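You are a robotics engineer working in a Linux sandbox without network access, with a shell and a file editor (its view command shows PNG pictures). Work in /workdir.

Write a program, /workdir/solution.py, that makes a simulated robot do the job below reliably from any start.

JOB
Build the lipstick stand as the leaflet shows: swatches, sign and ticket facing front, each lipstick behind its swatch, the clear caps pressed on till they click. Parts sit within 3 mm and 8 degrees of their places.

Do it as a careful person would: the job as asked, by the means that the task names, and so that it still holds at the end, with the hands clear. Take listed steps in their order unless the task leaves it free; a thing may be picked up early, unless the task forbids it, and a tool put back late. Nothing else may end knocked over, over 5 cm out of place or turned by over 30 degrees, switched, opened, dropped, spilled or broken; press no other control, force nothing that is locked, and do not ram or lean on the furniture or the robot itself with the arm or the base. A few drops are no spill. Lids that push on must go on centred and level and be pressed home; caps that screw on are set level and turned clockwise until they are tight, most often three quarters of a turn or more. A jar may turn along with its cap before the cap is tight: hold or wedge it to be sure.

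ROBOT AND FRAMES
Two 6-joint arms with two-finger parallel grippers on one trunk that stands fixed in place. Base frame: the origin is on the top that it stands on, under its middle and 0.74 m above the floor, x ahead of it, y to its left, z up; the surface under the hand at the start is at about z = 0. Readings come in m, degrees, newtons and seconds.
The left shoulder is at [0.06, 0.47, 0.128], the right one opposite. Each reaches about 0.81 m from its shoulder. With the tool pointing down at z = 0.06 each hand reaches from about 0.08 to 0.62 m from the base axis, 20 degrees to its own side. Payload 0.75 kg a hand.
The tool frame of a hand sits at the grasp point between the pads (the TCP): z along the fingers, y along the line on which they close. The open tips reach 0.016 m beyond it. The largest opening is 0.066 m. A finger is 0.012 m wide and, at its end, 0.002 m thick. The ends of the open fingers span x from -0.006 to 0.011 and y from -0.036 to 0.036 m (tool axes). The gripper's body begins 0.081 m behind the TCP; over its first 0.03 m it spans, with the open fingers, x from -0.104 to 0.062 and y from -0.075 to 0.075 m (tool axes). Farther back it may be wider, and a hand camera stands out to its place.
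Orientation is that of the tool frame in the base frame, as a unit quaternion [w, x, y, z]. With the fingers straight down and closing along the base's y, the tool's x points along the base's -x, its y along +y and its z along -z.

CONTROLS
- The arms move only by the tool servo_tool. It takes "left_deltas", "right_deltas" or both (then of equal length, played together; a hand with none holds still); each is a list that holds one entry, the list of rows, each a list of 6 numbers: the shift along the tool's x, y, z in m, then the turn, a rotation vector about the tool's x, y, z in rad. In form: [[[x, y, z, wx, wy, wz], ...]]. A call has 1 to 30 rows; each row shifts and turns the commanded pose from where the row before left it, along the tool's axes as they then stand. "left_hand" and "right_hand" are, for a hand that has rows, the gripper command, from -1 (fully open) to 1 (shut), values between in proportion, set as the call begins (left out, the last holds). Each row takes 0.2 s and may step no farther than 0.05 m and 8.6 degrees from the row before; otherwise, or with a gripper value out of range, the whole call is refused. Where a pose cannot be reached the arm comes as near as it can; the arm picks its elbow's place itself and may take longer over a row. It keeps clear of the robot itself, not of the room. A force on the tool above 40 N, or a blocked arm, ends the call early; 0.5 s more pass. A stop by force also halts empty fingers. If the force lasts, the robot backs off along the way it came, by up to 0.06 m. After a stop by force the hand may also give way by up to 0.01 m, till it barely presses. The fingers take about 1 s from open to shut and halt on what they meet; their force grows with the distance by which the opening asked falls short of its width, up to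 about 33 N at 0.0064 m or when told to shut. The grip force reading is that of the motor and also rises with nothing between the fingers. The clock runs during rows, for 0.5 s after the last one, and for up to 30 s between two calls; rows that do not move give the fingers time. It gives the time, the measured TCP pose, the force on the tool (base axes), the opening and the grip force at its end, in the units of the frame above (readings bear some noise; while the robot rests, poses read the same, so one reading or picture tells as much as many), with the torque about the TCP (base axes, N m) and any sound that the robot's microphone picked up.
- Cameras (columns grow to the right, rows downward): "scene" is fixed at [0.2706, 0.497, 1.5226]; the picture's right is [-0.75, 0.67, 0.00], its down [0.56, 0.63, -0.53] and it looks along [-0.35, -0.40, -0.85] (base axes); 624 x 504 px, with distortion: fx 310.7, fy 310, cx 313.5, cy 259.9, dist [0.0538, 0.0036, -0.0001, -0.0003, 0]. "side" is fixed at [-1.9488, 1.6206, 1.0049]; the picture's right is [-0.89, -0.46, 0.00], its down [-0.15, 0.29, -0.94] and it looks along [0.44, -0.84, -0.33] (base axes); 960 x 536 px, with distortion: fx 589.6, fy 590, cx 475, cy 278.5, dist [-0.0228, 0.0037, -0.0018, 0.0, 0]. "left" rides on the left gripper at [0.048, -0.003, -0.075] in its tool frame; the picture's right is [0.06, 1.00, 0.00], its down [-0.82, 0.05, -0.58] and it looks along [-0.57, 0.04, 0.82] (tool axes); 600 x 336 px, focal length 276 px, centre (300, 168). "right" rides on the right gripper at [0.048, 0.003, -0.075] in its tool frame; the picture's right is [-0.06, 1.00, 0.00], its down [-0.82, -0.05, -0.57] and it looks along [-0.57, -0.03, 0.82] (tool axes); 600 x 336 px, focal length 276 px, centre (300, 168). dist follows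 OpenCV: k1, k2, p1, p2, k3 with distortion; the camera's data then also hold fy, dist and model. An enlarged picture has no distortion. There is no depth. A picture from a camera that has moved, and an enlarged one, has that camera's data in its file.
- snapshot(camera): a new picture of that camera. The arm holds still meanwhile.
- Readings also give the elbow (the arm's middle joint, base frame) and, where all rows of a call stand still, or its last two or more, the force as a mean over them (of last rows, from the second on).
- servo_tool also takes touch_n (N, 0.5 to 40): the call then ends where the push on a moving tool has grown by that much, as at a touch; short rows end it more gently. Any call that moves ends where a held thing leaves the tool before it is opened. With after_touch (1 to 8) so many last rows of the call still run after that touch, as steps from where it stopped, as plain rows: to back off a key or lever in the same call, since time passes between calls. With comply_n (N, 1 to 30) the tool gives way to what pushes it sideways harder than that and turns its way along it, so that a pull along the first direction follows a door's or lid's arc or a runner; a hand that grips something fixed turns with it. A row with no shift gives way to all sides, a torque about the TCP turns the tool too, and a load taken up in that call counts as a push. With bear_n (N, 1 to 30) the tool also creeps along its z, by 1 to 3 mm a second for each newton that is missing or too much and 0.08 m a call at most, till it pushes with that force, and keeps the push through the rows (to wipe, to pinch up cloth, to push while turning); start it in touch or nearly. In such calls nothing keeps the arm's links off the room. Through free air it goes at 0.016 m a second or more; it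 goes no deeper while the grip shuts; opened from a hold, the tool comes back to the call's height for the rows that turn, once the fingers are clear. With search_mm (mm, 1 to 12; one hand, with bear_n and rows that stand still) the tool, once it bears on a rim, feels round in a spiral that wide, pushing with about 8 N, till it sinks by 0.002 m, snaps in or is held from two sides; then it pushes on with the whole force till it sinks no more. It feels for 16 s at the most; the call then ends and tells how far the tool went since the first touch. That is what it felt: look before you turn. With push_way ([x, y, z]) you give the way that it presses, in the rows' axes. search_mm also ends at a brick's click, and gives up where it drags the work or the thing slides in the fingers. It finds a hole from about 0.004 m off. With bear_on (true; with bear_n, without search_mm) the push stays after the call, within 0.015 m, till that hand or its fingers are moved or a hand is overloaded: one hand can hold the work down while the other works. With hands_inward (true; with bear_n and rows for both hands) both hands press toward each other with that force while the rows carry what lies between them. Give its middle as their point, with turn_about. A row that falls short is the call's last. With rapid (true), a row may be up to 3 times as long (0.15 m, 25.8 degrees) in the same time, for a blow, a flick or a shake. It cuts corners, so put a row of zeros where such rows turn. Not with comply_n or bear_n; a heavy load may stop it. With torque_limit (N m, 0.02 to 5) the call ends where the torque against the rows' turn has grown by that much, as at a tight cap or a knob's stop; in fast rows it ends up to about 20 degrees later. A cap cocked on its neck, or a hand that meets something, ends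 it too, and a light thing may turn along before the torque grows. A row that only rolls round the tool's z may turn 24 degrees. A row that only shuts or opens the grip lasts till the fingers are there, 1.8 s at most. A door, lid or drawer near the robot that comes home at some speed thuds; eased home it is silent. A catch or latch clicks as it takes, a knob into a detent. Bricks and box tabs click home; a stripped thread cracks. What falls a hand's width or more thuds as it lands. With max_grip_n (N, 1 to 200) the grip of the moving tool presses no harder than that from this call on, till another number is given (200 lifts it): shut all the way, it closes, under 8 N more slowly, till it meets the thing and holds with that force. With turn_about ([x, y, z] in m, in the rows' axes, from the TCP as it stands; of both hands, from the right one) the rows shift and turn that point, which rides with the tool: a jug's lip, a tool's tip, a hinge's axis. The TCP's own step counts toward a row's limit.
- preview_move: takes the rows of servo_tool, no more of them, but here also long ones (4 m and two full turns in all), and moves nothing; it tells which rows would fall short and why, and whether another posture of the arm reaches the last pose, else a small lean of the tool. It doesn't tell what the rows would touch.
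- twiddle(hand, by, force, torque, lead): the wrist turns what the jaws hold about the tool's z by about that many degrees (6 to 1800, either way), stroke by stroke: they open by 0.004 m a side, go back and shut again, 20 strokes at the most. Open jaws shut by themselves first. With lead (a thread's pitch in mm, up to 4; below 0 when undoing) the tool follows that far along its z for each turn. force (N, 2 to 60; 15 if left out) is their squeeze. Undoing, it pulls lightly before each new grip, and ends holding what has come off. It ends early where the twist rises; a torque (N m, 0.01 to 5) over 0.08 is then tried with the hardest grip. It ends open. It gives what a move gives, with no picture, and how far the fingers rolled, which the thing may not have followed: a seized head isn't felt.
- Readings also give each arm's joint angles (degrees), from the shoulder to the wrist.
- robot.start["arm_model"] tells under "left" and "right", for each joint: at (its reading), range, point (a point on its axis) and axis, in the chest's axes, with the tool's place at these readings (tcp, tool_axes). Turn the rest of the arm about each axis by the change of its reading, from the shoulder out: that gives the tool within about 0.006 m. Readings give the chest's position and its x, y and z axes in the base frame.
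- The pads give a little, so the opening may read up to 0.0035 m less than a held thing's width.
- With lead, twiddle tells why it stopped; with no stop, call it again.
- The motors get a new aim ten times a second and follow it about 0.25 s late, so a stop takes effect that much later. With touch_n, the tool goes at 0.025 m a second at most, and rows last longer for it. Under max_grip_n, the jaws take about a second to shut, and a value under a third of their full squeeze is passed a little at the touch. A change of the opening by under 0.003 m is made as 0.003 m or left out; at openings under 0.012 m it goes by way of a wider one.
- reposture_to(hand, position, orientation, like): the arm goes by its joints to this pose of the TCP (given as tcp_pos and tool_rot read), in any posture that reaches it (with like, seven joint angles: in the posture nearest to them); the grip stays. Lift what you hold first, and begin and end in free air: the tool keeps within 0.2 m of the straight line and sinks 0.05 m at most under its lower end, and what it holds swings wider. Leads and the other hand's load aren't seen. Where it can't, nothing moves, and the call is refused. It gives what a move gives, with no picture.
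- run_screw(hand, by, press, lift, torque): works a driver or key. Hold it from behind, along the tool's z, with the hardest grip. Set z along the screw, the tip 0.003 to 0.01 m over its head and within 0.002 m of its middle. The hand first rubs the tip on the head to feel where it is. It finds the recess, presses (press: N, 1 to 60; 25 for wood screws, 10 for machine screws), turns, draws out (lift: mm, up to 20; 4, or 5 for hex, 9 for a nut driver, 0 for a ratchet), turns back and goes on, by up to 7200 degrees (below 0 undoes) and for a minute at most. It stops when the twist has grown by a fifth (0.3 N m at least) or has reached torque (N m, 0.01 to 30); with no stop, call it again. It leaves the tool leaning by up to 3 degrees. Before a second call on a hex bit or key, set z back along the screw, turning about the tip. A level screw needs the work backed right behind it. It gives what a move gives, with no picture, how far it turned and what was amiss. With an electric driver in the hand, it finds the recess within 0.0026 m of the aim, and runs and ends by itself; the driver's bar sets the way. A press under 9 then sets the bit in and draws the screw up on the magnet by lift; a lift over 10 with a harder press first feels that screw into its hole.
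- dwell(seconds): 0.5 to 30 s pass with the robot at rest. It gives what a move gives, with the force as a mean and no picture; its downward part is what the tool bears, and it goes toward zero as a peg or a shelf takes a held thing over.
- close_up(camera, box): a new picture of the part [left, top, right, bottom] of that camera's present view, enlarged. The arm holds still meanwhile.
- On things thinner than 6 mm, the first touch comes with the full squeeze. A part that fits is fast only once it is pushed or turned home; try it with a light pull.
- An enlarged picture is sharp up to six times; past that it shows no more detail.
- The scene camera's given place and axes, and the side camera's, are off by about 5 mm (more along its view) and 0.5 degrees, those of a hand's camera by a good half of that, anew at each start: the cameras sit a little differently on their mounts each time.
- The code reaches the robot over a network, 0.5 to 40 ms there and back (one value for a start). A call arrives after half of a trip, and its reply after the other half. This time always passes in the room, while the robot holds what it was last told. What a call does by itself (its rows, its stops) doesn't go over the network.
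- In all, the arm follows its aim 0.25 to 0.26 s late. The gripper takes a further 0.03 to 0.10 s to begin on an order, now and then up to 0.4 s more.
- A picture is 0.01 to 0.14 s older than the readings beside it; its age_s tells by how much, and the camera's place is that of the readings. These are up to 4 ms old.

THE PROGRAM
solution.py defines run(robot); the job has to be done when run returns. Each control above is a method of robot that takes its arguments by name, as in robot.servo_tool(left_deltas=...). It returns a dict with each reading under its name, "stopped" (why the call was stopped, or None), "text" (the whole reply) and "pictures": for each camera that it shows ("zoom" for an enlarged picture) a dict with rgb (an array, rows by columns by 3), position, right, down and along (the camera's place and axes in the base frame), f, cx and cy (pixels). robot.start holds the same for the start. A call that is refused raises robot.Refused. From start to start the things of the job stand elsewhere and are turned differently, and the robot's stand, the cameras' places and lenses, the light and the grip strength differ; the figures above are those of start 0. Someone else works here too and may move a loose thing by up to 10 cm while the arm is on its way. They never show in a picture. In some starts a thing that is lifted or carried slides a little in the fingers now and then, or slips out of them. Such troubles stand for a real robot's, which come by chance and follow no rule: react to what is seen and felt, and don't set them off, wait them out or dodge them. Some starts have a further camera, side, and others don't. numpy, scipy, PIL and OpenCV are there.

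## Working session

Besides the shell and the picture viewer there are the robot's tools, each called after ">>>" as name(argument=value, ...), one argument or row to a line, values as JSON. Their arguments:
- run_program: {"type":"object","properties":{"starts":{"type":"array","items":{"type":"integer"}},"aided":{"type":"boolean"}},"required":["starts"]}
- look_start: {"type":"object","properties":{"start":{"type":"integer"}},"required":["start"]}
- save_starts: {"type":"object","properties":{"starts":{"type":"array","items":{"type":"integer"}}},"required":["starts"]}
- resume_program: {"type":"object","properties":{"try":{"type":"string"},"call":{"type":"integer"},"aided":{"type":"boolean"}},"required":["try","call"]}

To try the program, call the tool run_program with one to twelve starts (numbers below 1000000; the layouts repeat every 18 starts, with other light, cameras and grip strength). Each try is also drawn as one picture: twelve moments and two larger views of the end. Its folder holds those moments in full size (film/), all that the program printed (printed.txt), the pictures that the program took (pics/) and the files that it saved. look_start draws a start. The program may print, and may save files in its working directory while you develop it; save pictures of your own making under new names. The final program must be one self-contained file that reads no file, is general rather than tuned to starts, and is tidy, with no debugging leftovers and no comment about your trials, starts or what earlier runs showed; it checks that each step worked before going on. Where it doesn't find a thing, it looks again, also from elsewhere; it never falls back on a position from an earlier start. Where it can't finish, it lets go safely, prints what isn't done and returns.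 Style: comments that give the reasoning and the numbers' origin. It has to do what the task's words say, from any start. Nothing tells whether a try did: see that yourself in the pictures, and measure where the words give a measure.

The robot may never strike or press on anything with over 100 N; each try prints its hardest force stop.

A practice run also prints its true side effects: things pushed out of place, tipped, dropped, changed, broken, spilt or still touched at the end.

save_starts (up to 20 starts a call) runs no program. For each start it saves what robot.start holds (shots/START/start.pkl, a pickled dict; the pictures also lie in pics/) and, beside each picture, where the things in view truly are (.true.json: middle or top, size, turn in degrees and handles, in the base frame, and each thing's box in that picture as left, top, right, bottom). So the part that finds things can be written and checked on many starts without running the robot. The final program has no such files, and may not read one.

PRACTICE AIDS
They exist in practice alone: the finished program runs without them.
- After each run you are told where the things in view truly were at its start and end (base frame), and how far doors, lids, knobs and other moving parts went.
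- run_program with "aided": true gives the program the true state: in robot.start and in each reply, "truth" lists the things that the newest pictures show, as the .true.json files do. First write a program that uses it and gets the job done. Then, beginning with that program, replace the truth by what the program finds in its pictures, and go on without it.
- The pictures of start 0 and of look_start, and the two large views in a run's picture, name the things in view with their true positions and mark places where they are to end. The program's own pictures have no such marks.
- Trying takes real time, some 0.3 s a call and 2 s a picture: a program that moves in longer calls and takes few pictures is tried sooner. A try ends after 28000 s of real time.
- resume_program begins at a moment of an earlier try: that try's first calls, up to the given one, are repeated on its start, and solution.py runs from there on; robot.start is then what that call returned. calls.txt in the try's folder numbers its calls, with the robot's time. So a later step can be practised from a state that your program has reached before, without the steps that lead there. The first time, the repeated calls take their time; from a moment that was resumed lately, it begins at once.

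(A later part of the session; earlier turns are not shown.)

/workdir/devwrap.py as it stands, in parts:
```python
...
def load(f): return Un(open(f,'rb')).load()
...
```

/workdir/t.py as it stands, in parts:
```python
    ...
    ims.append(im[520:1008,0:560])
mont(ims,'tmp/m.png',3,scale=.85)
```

>>> run_program(
  starts=[90,91,92,219,95,96,97,98,99,100],
)

```text
start 90: the program ran to its end; ended at 1299 s after 809 calls; force stops 0; side effects: none; picture: runs/043_start90/film.png
truly, at the start (base frame, m): lipstick stand plinth middle [0.27, 0.021, 0.011], turned -85.0 degrees; stepped side panel middle [0.291, 0.26, 0.066], turned -90.0 degrees; stepped side panel middle [0.291, 0.2, 0.066], turned -90.0 degrees; pale swatch bar middle [0.289, -0.251, 0.008], turned -79.0 degrees; dark swatch bar middle [0.406, -0.226, 0.008], turned -92.0 degrees; header sign middle [0.403, 0.28, 0.047], turned -90.0 degrees; price ticket middle [0.286, 0.34, 0.028], turned -90.0 degrees; white swab cup middle [0.087, 0.207, 0.021], turned -65.0 degrees; grey swab cup middle [0.174, 0.249, 0.021], turned -62.0 degrees; beige lipstick middle [0.222, -0.291, 0.034], turned -93.0 degrees; pink lipstick middle [0.127, -0.089, 0.034], turned -63.0 degrees; orange lipstick middle [0.239, -0.43, 0.034], turned -120.0 degrees; red lipstick middle [0.1, -0.174, 0.034], turned -66.0 degrees; purple lipstick middle [0.097, -0.287, 0.034], turned -126.0 degrees; brown lipstick middle [0.218, -0.234, 0.034], turned -88.0 degrees; lipstick stand leaflet middle [0.551, -0.194, 0.133], turned -92.0 degrees
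truly, at the end (base frame, m): lipstick stand plinth middle [0.27, 0.021, 0.011], turned -85.0 degrees; stepped side panel middle [0.303, -0.061, 0.07], turned -85.0 degrees; stepped side panel middle [0.287, 0.109, 0.07], turned -85.0 degrees; pale swatch bar middle [0.262, 0.021, 0.046], turned -85.0 degrees; dark swatch bar middle [0.304, 0.024, 0.086], turned -85.0 degrees; header sign middle [0.337, 0.028, 0.145], turned -85.0 degrees; price ticket middle [0.204, 0.015, 0.032], turned -85.0 degrees; white swab cup middle [0.205, 0.09, 0.035], turned 92.0 degrees; grey swab cup middle [0.219, -0.059, 0.035], turned -116.0 degrees; beige lipstick middle [0.257, 0.068, 0.076], turned -11.0 degrees; pink lipstick middle [0.262, 0.022, 0.076], turned 168.0 degrees; orange lipstick middle [0.266, -0.026, 0.076], turned 21.0 degrees; red lipstick middle [0.299, 0.071, 0.116], turned 164.0 degrees; purple lipstick middle [0.304, 0.024, 0.116], turned -45.0 degrees; brown lipstick middle [0.308, -0.023, 0.116], turned 6.0 degrees; lipstick cap middle [0.257, 0.068, 0.096], turned 1.0 degrees
The stand is built.

start 91: the program ran to its end; ended at 1430 s after 917 calls; force stops 0; side effects: none; picture: runs/043_start91/film.png
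truly, at the start (base frame, m): lipstick stand plinth middle [0.287, -0.028, 0.011], turned -68.0 degrees; stepped side panel middle [0.341, 0.21, 0.066], turned -90.0 degrees; stepped side panel middle [0.341, 0.15, 0.066], turned -90.0 degrees; pale swatch bar middle [0.343, -0.294, 0.008], turned -76.0 degrees; dark swatch bar middle [0.423, -0.308, 0.008], turned -89.0 degrees; header sign middle [0.453, 0.23, 0.047], turned -90.0 degrees; price ticket middle [0.336, 0.29, 0.028], turned -90.0 degrees; white swab cup middle [0.118, 0.055, 0.021], turned -85.0 degrees; grey swab cup middle [0.202, 0.276, 0.021], turned -106.0 degrees; beige lipstick middle [0.168, -0.26, 0.034], turned -60.0 degrees; pink lipstick middle [0.271, -0.192, 0.034], turned -83.0 degrees; orange lipstick middle [0.348, -0.465, 0.034], turned -91.0 degrees; red lipstick middle [0.168, -0.193, 0.034], turned -93.0 degrees; purple lipstick middle [0.251, -0.38, 0.034], turned -102.0 degrees; brown lipstick middle [0.259, -0.332, 0.034], turned -95.0 degrees; lipstick cap middle [0.093, -0.074, 0.022], turned -75.0 degrees
truly, at the end (base frame, m): lipstick stand plinth middle [0.287, -0.028, 0.011], turned -68.0 degrees; stepped side panel middle [0.278, 0.06, 0.07], turned -68.0 degrees; stepped side panel middle [0.342, -0.097, 0.07], turned -68.0 degrees; pale swatch bar middle [0.279, -0.031, 0.046], turned -68.0 degrees; dark swatch bar middle [0.318, -0.015, 0.086], turned -68.0 degrees; header sign middle [0.349, -0.004, 0.145], turned -68.0 degrees; price ticket middle [0.225, -0.054, 0.032], turned -68.0 degrees; white swab cup middle [0.205, 0.019, 0.035], turned 85.0 degrees; grey swab cup middle [0.261, -0.12, 0.035], turned 0.0 degrees; beige lipstick middle [0.261,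 0.013, 0.076], turned -173.0 degrees; pink lipstick middle [0.279, -0.031, 0.076], turned 179.0 degrees; orange lipstick middle [0.297, -0.075, 0.076], turned 33.0 degrees; red lipstick middle [0.3, 0.029, 0.116], turned 169.0 degrees; purple lipstick middle [0.317, -0.015, 0.116], turned 53.0 degrees; brown lipstick middle [0.336, -0.059, 0.116], turned -166.0 degrees; lipstick cap middle [0.3, 0.029, 0.136], turned 170.0 degrees
The stand is built.

start 92: the program ran to its end; ended at 1466 s after 941 calls; force stops 0; side effects: none; picture: runs/043_start92/film.png
truly, at the start (base frame, m): lipstick stand plinth middle [0.266, -0.003, 0.011], turned -88.0 degrees; stepped side panel middle [0.341, 0.21, 0.066], turned -90.0 degrees; stepped side panel middle [0.341, 0.15, 0.066], turned -90.0 degrees; pale swatch bar middle [0.337, -0.263, 0.008], turned -91.0 degrees; dark swatch bar middle [0.416, -0.285, 0.008], turned -101.0 degrees; header sign middle [0.453, 0.23, 0.047], turned -90.0 degrees; price ticket middle [0.336, 0.29, 0.028], turned -90.0 degrees; white swab cup middle [0.245, 0.149, 0.021], turned -83.0 degrees; grey swab cup middle [0.088, 0.208, 0.021], turned -88.0 degrees; beige lipstick middle [0.278, -0.344, 0.034], turned -103.0 degrees; pink lipstick middle [0.391, -0.106, 0.034], turned -83.0 degrees; orange lipstick middle [0.328, -0.474, 0.034], turned -115.0 degrees; red lipstick middle [0.24, -0.15, 0.034], turned -95.0 degrees; purple lipstick middle [0.379, -0.423, 0.034], turned -65.0 degrees; brown lipstick middle [0.288, -0.285, 0.034], turned -103.0 degrees; lipstick cap middle [0.229, -0.246, 0.022], turned -110.0 degrees
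truly, at the end (base frame, m): lipstick stand plinth middle [0.266, -0.003, 0.011], turned -88.0 degrees; stepped side panel middle [0.289, 0.083, 0.07], turned -88.0 degrees; stepped side panel middle [0.294, -0.087, 0.07], turned -88.0 degrees; pale swatch bar middle [0.258, -0.003, 0.046], turned -88.0 degrees; dark swatch bar middle [0.3, -0.002, 0.086], turned -89.0 degrees; header sign middle [0.333, -0.002, 0.145], turned -88.0 degrees; price ticket middle [0.2, -0.005, 0.032], turned -88.0 degrees; white swab cup middle [0.206, 0.07, 0.035], turned -98.0 degrees; grey swab cup middle [0.21, -0.079, 0.035], turned 64.0 degrees; beige lipstick middle [0.257, 0.044, 0.076], turned 124.0 degrees; pink lipstick middle [0.258, -0.004, 0.076], turned 174.0 degrees; orange lipstick middle [0.26, -0.05, 0.076], turned -38.0 degrees; red lipstick middle [0.298, 0.045, 0.116], turned 179.0 degrees; purple lipstick middle [0.3, -0.001, 0.116], turned -109.0 degrees; brown lipstick middle [0.3, -0.049, 0.116], turned -26.0 degrees; lipstick cap middle [0.3, -0.001, 0.136], turned 143.0 degrees
Setback at the left panel: the left arm was stopped in row 7 (left hand): the held thing left the tool; the commanded pose is now the measured one.
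The stand is built.

start 219: the program ran to its end; ended at 1366 s after 836 calls; force stops 0; side effects: none; picture: runs/043_start219/film.png
truly, at the start (base frame, m): lipstick stand plinth middle [0.312, 0.002, 0.011], turned -93.0 degrees; stepped side panel middle [0.341, 0.26, 0.066], turned -90.0 degrees; stepped side panel middle [0.341, 0.2, 0.066], turned -90.0 degrees; pale swatch bar middle [0.331, -0.303, 0.008], turned -96.0 degrees; dark swatch bar middle [0.42, -0.267, 0.008], turned -104.0 degrees; header sign middle [0.453, 0.28, 0.047], turned -90.0 degrees; price ticket middle [0.336, 0.34, 0.028], turned -90.0 degrees; white swab cup middle [0.102, 0.098, 0.021], turned -81.0 degrees; grey swab cup middle [0.187, 0.217, 0.021], turned -96.0 degrees; beige lipstick middle [0.156, -0.282, 0.034], turned -55.0 degrees; pink lipstick middle [0.178, -0.1, 0.034], turned -101.0 degrees; orange lipstick middle [0.208, -0.442, 0.034], turned -109.0 degrees; red lipstick middle [0.279, -0.167, 0.034], turned -125.0 degrees; purple lipstick middle [0.253, -0.284, 0.034], turned -87.0 degrees; brown lipstick middle [0.17, -0.194, 0.034], turned -97.0 degrees; lipstick cap middle [0.342, -0.167, 0.022], turned -126.0 degrees
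truly, at the end (base frame, m): lipstick stand plinth middle [0.312, 0.002, 0.011], turned -93.0 degrees; stepped side panel middle [0.342, 0.085, 0.07], turned -93.0 degrees; stepped side panel middle [0.333, -0.084, 0.07], turned -93.0 degrees; pale swatch bar middle [0.304, 0.003, 0.046], turned -93.0 degrees; dark swatch bar middle [0.346, -0.001, 0.086], turned -93.0 degrees; header sign middle [0.379, -0.002, 0.145], turned -93.0 degrees; price ticket middle [0.247, 0.005, 0.032], turned -93.0 degrees; white swab cup middle [0.258, 0.079, 0.035], turned 66.0 degrees; grey swab cup middle [0.251, -0.07, 0.035], turned 20.0 degrees; beige lipstick middle [0.306, 0.05, 0.076], turned -177.0 degrees; pink lipstick middle [0.304, 0.003, 0.076], turned -44.0 degrees; orange lipstick middle [0.302, -0.044, 0.076], turned 98.0 degrees; red lipstick middle [0.348, 0.046, 0.116], turned 159.0 degrees; purple lipstick middle [0.346, -0.001, 0.116], turned 168.0 degrees; brown lipstick middle [0.344, -0.047, 0.116], turned -38.0 degrees; lipstick cap middle [0.306, 0.05, 0.096], turned 136.0 degrees
The stand is built.

start 95: the program ran to its end; ended at 1401 s after 914 calls; force stops 0; side effects: none; picture: runs/043_start95/film.png
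truly, at the start (base frame, m): lipstick stand plinth middle [0.264, -0.046, 0.011], turned -95.0 degrees; stepped side panel middle [0.341, 0.21, 0.066], turned -90.0 degrees; stepped side panel middle [0.341, 0.15, 0.066], turned -90.0 degrees; pale swatch bar middle [0.352, -0.334, 0.008], turned -78.0 degrees; dark swatch bar middle [0.449, -0.271, 0.008], turned -89.0 degrees; header sign middle [0.453, 0.23, 0.047], turned -90.0 degrees; price ticket middle [0.336, 0.29, 0.028], turned -90.0 degrees; white swab cup middle [0.132, 0.057, 0.021], turned -107.0 degrees; grey swab cup middle [0.099, 0.15, 0.021], turned -97.0 degrees; beige lipstick middle [0.155, -0.34, 0.034], turned -93.0 degrees; pink lipstick middle [0.398, -0.061, 0.034], turned -123.0 degrees; orange lipstick middle [0.265, -0.445, 0.034], turned -70.0 degrees; red lipstick middle [0.393, -0.18, 0.034], turned -62.0 degrees; purple lipstick middle [0.281, -0.402, 0.034], turned -84.0 degrees; brown lipstick middle [0.262, -0.295, 0.034], turned -115.0 degrees; lipstick cap middle [0.113, -0.155, 0.022], turned -55.0 degrees
truly, at the end (base frame, m): lipstick stand plinth middle [0.264, -0.046, 0.011], turned -95.0 degrees; stepped side panel middle [0.282, -0.132, 0.07], turned -95.0 degrees; stepped side panel middle [0.296, 0.037, 0.07], turned -95.0 degrees; pale swatch bar middle [0.255, -0.044, 0.046], turned -95.0 degrees; dark swatch bar middle [0.298, -0.048, 0.086], turned -95.0 degrees; header sign middle [0.331, -0.052, 0.145], turned -95.0 degrees; price ticket middle [0.198, -0.04, 0.032], turned -95.0 degrees; white swab cup middle [0.213, 0.034, 0.035], turned 24.0 degrees; grey swab cup middle [0.2, -0.116, 0.035], turned -178.0 degrees; beige lipstick middle [0.259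, 0.003, 0.076], turned 114.0 degrees; pink lipstick middle [0.255, -0.043, 0.076], turned 115.0 degrees; orange lipstick middle [0.251, -0.09, 0.076], turned 6.0 degrees; red lipstick middle [0.302, -0.002, 0.116], turned -157.0 degrees; purple lipstick middle [0.298, -0.048, 0.116], turned 30.0 degrees; brown lipstick middle [0.294, -0.095, 0.116], turned 134.0 degrees; lipstick cap middle [0.302, -0.002, 0.136], turned -163.0 degrees
The stand is built.

start 96: the program ran to its end; ended at 1310 s after 821 calls; force stops 0; side effects: none; picture: runs/043_start96/film.png
truly, at the start (base frame, m): lipstick stand plinth middle [0.255, -0.038, 0.011], turned -84.0 degrees; stepped side panel middle [0.341, 0.21, 0.066], turned -90.0 degrees; stepped side panel middle [0.341, 0.15, 0.066], turned -90.0 degrees; pale swatch bar middle [0.356, -0.359, 0.008], turned -99.0 degrees; dark swatch bar middle [0.433, -0.32, 0.008], turned -93.0 degrees; header sign middle [0.453, 0.23, 0.047], turned -90.0 degrees; price ticket middle [0.336, 0.29, 0.028], turned -90.0 degrees; white swab cup middle [0.241, 0.155, 0.021], turned -62.0 degrees; grey swab cup middle [0.223, 0.236, 0.021], turned -81.0 degrees; beige lipstick middle [0.371, -0.214, 0.034], turned -124.0 degrees; pink lipstick middle [0.277, -0.201, 0.034], turned -89.0 degrees; orange lipstick middle [0.291, -0.441, 0.034], turned -94.0 degrees; red lipstick middle [0.328, -0.2, 0.034], turned -78.0 degrees; purple lipstick middle [0.156, -0.368, 0.034], turned -63.0 degrees; brown lipstick middle [0.272, -0.333, 0.034], turned -116.0 degrees; lipstick stand leaflet middle [0.581, -0.328, 0.133], turned -88.0 degrees
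truly, at the end (base frame, m): lipstick stand plinth middle [0.255, -0.038, 0.011], turned -84.0 degrees; stepped side panel middle [0.272, 0.049, 0.07], turned -85.0 degrees; stepped side panel middle [0.288, -0.12, 0.07], turned -84.0 degrees; pale swatch bar middle [0.247, -0.039, 0.046], turned -84.0 degrees; dark swatch bar middle [0.289, -0.034, 0.086], turned -84.0 degrees; header sign middle [0.321, -0.031, 0.145], turned -84.0 degrees; price ticket middle [0.189, -0.044, 0.032], turned -85.0 degrees; white swab cup middle [0.19, 0.031, 0.035], turned -86.0 degrees; grey swab cup middle [0.204, -0.118, 0.035], turned -136.0 degrees; beige lipstick middle [0.242, 0.007, 0.076], turned 138.0 degrees; pink lipstick middle [0.247, -0.039, 0.076], turned 142.0 degrees; orange lipstick middle [0.251, -0.086, 0.076], turned -13.0 degrees; red lipstick middle [0.284, 0.013, 0.116], turned 167.0 degrees; purple lipstick middle [0.289, -0.033, 0.116], turned 34.0 degrees; brown lipstick middle [0.293, -0.08, 0.116], turned -17.0 degrees; lipstick cap middle [0.242, 0.007, 0.096], turned -155.0 degrees
The stand is built.

start 97: the program ran to its end; ended at 1406 s after 925 calls; force stops 0; side effects: none; picture: runs/043_start97/film.png
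truly, at the start (base frame, m): lipstick stand plinth middle [0.25, -0.037, 0.011], turned -81.0 degrees; stepped side panel middle [0.341, 0.21, 0.066], turned -90.0 degrees; stepped side panel middle [0.341, 0.15, 0.066], turned -90.0 degrees; pale swatch bar middle [0.332, -0.278, 0.008], turned -82.0 degrees; dark swatch bar middle [0.417, -0.279, 0.008], turned -97.0 degrees; header sign middle [0.453, 0.23, 0.047], turned -90.0 degrees; price ticket middle [0.336, 0.29, 0.028], turned -90.0 degrees; white swab cup middle [0.105, 0.127, 0.021], turned -124.0 degrees; grey swab cup middle [0.168, 0.22, 0.021], turned -99.0 degrees; beige lipstick middle [0.253, -0.336, 0.034], turned -81.0 degrees; pink lipstick middle [0.255, -0.191, 0.034], turned -77.0 degrees; orange lipstick middle [0.338, -0.44, 0.034], turned -111.0 degrees; red lipstick middle [0.251, -0.247, 0.034], turned -78.0 degrees; purple lipstick middle [0.171, -0.366, 0.034], turned -77.0 degrees; brown lipstick middle [0.271, -0.294, 0.034], turned -90.0 degrees; sponge applicator middle [0.266, 0.448, 0.013], turned -90.0 degrees
truly, at the end (base frame, m): lipstick stand plinth middle [0.25, -0.037, 0.011], turned -81.0 degrees; stepped side panel middle [0.288, -0.117, 0.07], turned -81.0 degrees; stepped side panel middle [0.262, 0.051, 0.07], turned -81.0 degrees; pale swatch bar middle [0.242, -0.038, 0.046], turned -81.0 degrees; dark swatch bar middle [0.284, -0.031, 0.086], turned -81.0 degrees; header sign middle [0.316, -0.027, 0.145], turned -81.0 degrees; price ticket middle [0.184, -0.047, 0.032], turned -81.0 degrees; white swab cup middle [0.181, 0.029, 0.035], turned -176.0 degrees; grey swab cup middle [0.204, -0.12, 0.035], turned 45.0 degrees; beige lipstick middle [0.235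, 0.008, 0.076], turned 167.0 degrees; pink lipstick middle [0.242, -0.038, 0.076], turned 143.0 degrees; orange lipstick middle [0.249, -0.084, 0.076], turned -27.0 degrees; red lipstick middle [0.277, 0.015, 0.116], turned 170.0 degrees; brown lipstick middle [0.291, -0.077, 0.116], turned 10.0 degrees; lipstick cap middle [0.235, 0.008, 0.096], turned 131.0 degrees; lipstick cap middle [0.242, -0.038, 0.096], turned 121.0 degrees
The stand is built.

start 98: the program ran to its end; ended at 1194 s after 746 calls; force stops 0; side effects: none; picture: runs/043_start98/film.png
truly, at the start (base frame, m): lipstick stand plinth middle [0.262, 0.023, 0.011], turned -61.0 degrees; stepped side panel middle [0.341, 0.26, 0.066], turned -90.0 degrees; stepped side panel middle [0.341, 0.2, 0.066], turned -90.0 degrees; pale swatch bar middle [0.327, -0.259, 0.008], turned -88.0 degrees; dark swatch bar middle [0.409, -0.234, 0.008], turned -97.0 degrees; header sign middle [0.453, 0.28, 0.047], turned -90.0 degrees; price ticket middle [0.336, 0.34, 0.028], turned -90.0 degrees; white swab cup middle [0.208, 0.228, 0.021], turned -93.0 degrees; grey swab cup middle [0.14, 0.221, 0.021], turned -119.0 degrees; beige lipstick middle [0.159, -0.282, 0.034], turned -108.0 degrees; pink lipstick middle [0.259, -0.145, 0.034], turned -88.0 degrees; orange lipstick middle [0.158, -0.362, 0.034], turned -72.0 degrees; red lipstick middle [0.272, -0.192, 0.034], turned -97.0 degrees; purple lipstick middle [0.259, -0.284, 0.034], turned -75.0 degrees; brown lipstick middle [0.154, -0.211, 0.034], turned -123.0 degrees; lipstick cap middle [0.098, -0.016, 0.022], turned -95.0 degrees
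truly, at the end (base frame, m): lipstick stand plinth middle [0.262, 0.024, 0.011], turned -61.0 degrees; stepped side panel middle [0.243, 0.11, 0.07], turned -61.0 degrees; stepped side panel middle [0.325, -0.038, 0.07], turned -61.0 degrees; pale swatch bar middle [0.255, 0.019, 0.046], turned -61.0 degrees; dark swatch bar middle [0.291, 0.041, 0.086], turned -61.0 degrees; header sign middle [0.321, 0.056, 0.145], turned -61.0 degrees; price ticket middle [0.204, -0.009, 0.032], turned -61.0 degrees; white swab cup middle [0.175, 0.061, 0.035], turned 70.0 degrees; grey swab cup middle [0.248, -0.071, 0.035], turned 46.0 degrees; beige lipstick middle [0.232, 0.061, 0.076], turned 148.0 degrees; pink lipstick middle [0.255, 0.019, 0.076], turned -15.0 degrees; orange lipstick middle [0.277, -0.023, 0.076], turned 6.0 degrees; red lipstick middle [0.269, 0.082, 0.116], turned -141.0 degrees; purple lipstick middle [0.291, 0.04, 0.116], turned 29.0 degrees; brown lipstick middle [0.314, 0.0, 0.116], turned -47.0 degrees; lipstick cap middle [0.269, 0.082, 0.136], turned 42.0 degrees
The stand is built.

start 99: the program ran to its end; ended at 1352 s after 866 calls; force stops 0; side effects: none; picture: runs/043_start99/film.png
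truly, at the start (base frame, m): lipstick stand plinth middle [0.327, -0.046, 0.011], turned -90.0 degrees; stepped side panel middle [0.341, 0.21, 0.066], turned -90.0 degrees; stepped side panel middle [0.341, 0.15, 0.066], turned -90.0 degrees; pale swatch bar middle [0.33, -0.353, 0.008], turned -96.0 degrees; dark swatch bar middle [0.42, -0.344, 0.008], turned -89.0 degrees; header sign middle [0.453, 0.23, 0.047], turned -90.0 degrees; price ticket middle [0.336, 0.29, 0.028], turned -90.0 degrees; white swab cup middle [0.182, 0.099, 0.021], turned -86.0 degrees; grey swab cup middle [0.093, 0.115, 0.021], turned -113.0 degrees; beige lipstick middle [0.165, -0.248, 0.034], turned -66.0 degrees; pink lipstick middle [0.192, -0.053, 0.034], turned -90.0 degrees; orange lipstick middle [0.296, -0.49, 0.034], turned -93.0 degrees; red lipstick middle [0.306, -0.184, 0.034], turned -92.0 degrees; purple lipstick middle [0.259, -0.402, 0.034], turned -101.0 degrees; brown lipstick middle [0.249, -0.188, 0.034], turned -99.0 degrees; lipstick cap middle [0.261, -0.254, 0.022], turned -104.0 degrees
truly, at the end (base frame, m): lipstick stand plinth middle [0.327, -0.045, 0.011], turned -90.0 degrees; stepped side panel middle [0.352, -0.13, 0.07], turned -90.0 degrees; stepped side panel middle [0.353, 0.04, 0.07], turned -90.0 degrees; pale swatch bar middle [0.319, -0.044, 0.046], turned -91.0 degrees; dark swatch bar middle [0.36, -0.046, 0.086], turned -90.0 degrees; header sign middle [0.394, -0.045, 0.145], turned -90.0 degrees; price ticket middle [0.261, -0.046, 0.032], turned -91.0 degrees; white swab cup middle [0.27, 0.03, 0.035], turned -178.0 degrees; grey swab cup middle [0.268, -0.119, 0.035], turned 83.0 degrees; beige lipstick middle [0.319,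 0.002, 0.076], turned 143.0 degrees; pink lipstick middle [0.319, -0.045, 0.076], turned 149.0 degrees; orange lipstick middle [0.318, -0.092, 0.076], turned 12.0 degrees; red lipstick middle [0.36, 0.001, 0.116], turned -170.0 degrees; purple lipstick middle [0.36, -0.046, 0.116], turned 123.0 degrees; brown lipstick middle [0.359, -0.093, 0.116], turned 156.0 degrees; lipstick cap middle [0.319, 0.002, 0.096], turned -6.0 degrees
Setback at the pale bar: the left arm can't make way.
The stand is built.

start 100: the program ran to its end; ended at 1229 s after 767 calls; force stops 0; side effects: none; picture: runs/043_start100/film.png
truly, at the start (base frame, m): lipstick stand plinth middle [0.286, -0.02, 0.011], turned -76.0 degrees; stepped side panel middle [0.341, 0.21, 0.066], turned -90.0 degrees; stepped side panel middle [0.341, 0.15, 0.066], turned -90.0 degrees; pale swatch bar middle [0.344, -0.302, 0.008], turned -86.0 degrees; dark swatch bar middle [0.43, -0.325, 0.008], turned -80.0 degrees; header sign middle [0.453, 0.23, 0.047], turned -90.0 degrees; price ticket middle [0.336, 0.29, 0.028], turned -90.0 degrees; white swab cup middle [0.107, 0.019, 0.021], turned -98.0 degrees; grey swab cup middle [0.163, 0.194, 0.021], turned -53.0 degrees; beige lipstick middle [0.17, -0.23, 0.034], turned -111.0 degrees; pink lipstick middle [0.278, -0.176, 0.034], turned -78.0 degrees; orange lipstick middle [0.294, -0.471, 0.034], turned -57.0 degrees; red lipstick middle [0.271, -0.229, 0.034], turned -73.0 degrees; brown lipstick middle [0.255, -0.289, 0.034], turned -95.0 degrees; lipstick cap middle [0.123, -0.093, 0.022], turned -63.0 degrees; lipstick cap middle [0.134, -0.145, 0.022], turned -99.0 degrees
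truly, at the end (base frame, m): lipstick stand plinth middle [0.286, -0.02, 0.011], turned -76.0 degrees; stepped side panel middle [0.29, 0.069, 0.07], turned -76.0 degrees; stepped side panel middle [0.33, -0.096, 0.07], turned -76.0 degrees; pale swatch bar middle [0.278, -0.022, 0.046], turned -76.0 degrees; dark swatch bar middle [0.318, -0.012, 0.086], turned -76.0 degrees; header sign middle [0.351, -0.005, 0.145], turned -76.0 degrees; price ticket middle [0.222, -0.036, 0.032], turned -77.0 degrees; white swab cup middle [0.212, 0.038, 0.035], turned 51.0 degrees; grey swab cup middle [0.248, -0.107, 0.035], turned 65.0 degrees; beige lipstick middle [0.267, 0.023, 0.076], turned -36.0 degrees; pink lipstick middle [0.278, -0.023, 0.076], turned -19.0 degrees; orange lipstick middle [0.289, -0.068, 0.076], turned 46.0 degrees; red lipstick middle [0.307, 0.033, 0.116], turned -166.0 degrees; brown lipstick middle [0.329, -0.058, 0.116], turned -173.0 degrees; lipstick cap middle [0.318, -0.013, 0.136], turned 176.0 degrees; lipstick cap middle [0.307, 0.033, 0.136], turned 140.0 degrees
The stand is built.
```

```bash
cd /workdir && ls runs/043_start90 runs/043_start90/film | head -40 && ls runs/043_start90/pics | tail -4
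```

```text
runs/043_start90:
calls.txt
film
film.png
pics
printed.txt
solution.py

runs/043_start90/film:
00_0s.png
01_43s.png
02_87s.png
03_122s.png
04_208s.png
05_307s.png
06_438s.png
07_612s.png
08_845s.png
09_990s.png
10_1168s.png
11_1299s.png
856_zoom.json
856_zoom.png
860_zoom.json
860_zoom.png
```

View /workdir/runs/043_start92/film.png

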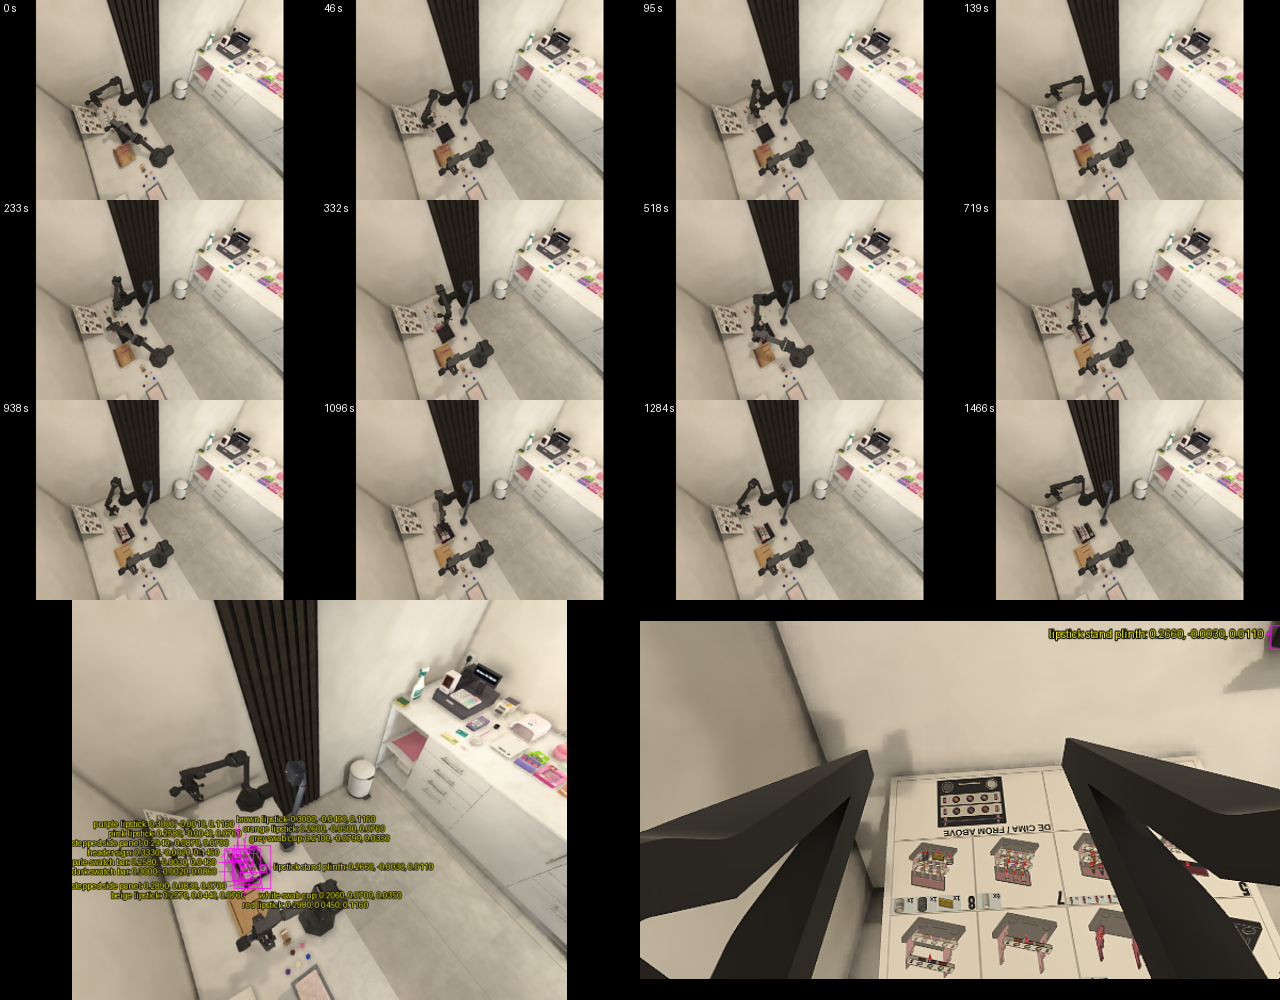

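```bash
cd /workdir && sed -n '600,604p' runs/043_start90/calls.txt | cut -c1-200; for d in runs/043_start*; do echo $d $(grep -ci "click\|snap[ s]" $d/calls.txt) $(ls $d/pics/*.png | wc -l); done; cat runs/043_start90/pics/860_zoom.json | cut -c1-600
```

```text
600 999.5 s servo_tool
601 1001.1 s servo_tool
602 1001.8 s servo_tool
603 1002.5 s servo_tool
604 1003.3 s servo_tool
runs/043_start100 40 152
runs/043_start219 39 158
runs/043_start90 40 155
runs/043_start91 37 167
runs/043_start92 46 164
runs/043_start95 40 156
runs/043_start96 45 158
runs/043_start97 42 156
runs/043_start98 42 147
runs/043_start99 48 160
{"position": [0.1334, -0.0208, 0.1619], "right": [0.4494, 0.8933, 0.0062], "down": [0.4951, -0.2549, 0.8306], "along": [0.7435, -0.3702, -0.5569], "f": 601.0, "cx": 286.9, "cy": 366.5, "age_s": 0.027}
```

```bash
cd /workdir && grep -i "click\|snap[ s]" runs/043_start90/calls.txt | grep -v snapshot | head -8 | cut -c1-200; cat > endview.py <<'EOF'
"""endview.py RUN -> tmp/m.png: for each start the late picture that shows most of the six lipsticks"""
import sys,glob,json,numpy as np,cv2
P={90:(.27,.021,-85),91:(.287,-.028,-68),92:(.266,-.003,-88),219:(.312,.002,-93),95:(.264,-.046,-95),96:(.255,-.038,-84),97:(.25,-.037,-81),98:(.262,.024,-61),99:(.327,-.045,-90),100:(.286,-.02,-76)}
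tiles=[]
for d in sorted(glob.glob(f'runs/{sys.argv[1]}_start*')):
    s=int(d.split('start')[1]); x,y,h=P[s]; a=np.radians(h); R=np.array([[np.cos(a),-np.sin(a)],[np.sin(a),np.cos(a)]])
    pts=np.array([[*(R@[u,v]+[x,y]),z+dz] for u in (-.047,0,.047) for v,z in ((-.008,.096),(.034,.136)) for dz in (-.025,.025)])
    best=None
    for f in sorted(glob.glob(d+'/pics/*.json'),key=lambda f:int(f.split('/')[-1].split('_')[0]))[-24:]:
        j=json.load(open(f)); im=cv2.imread(f[:-4]+'png'); q=pts-j['position']; z=q@j['along']
        u=j['cx']+j['f']*(q@j['right'])/z; v=j['cy']+j['f']*(q@j['down'])/z
        n=((z>0)&(u>0)&(u<im.shape[1])&(v>0)&(v<im.shape[0])).sum()
        if not best or n>=best[0]: best=(n,im,f,j)
    im=cv2.resize(best[1],(600,336))
    if best[3]['down'][2]>0: im=im[::-1,::-1].copy()
    cv2.putText(im,f"{s} {best[2].split('/')[-1]}",(5,18),0,.6,(0,255,0),2); tiles.append(im)
while len(tiles)%3: tiles.append(np.zeros_like(tiles[0]))
cv2.imwrite('tmp/m.png',np.vstack([np.hstack(tiles[i:i+3]) for i in range(0,len(tiles),3)]))
EOF
python endview.py 043
```

```text
(no output)
```

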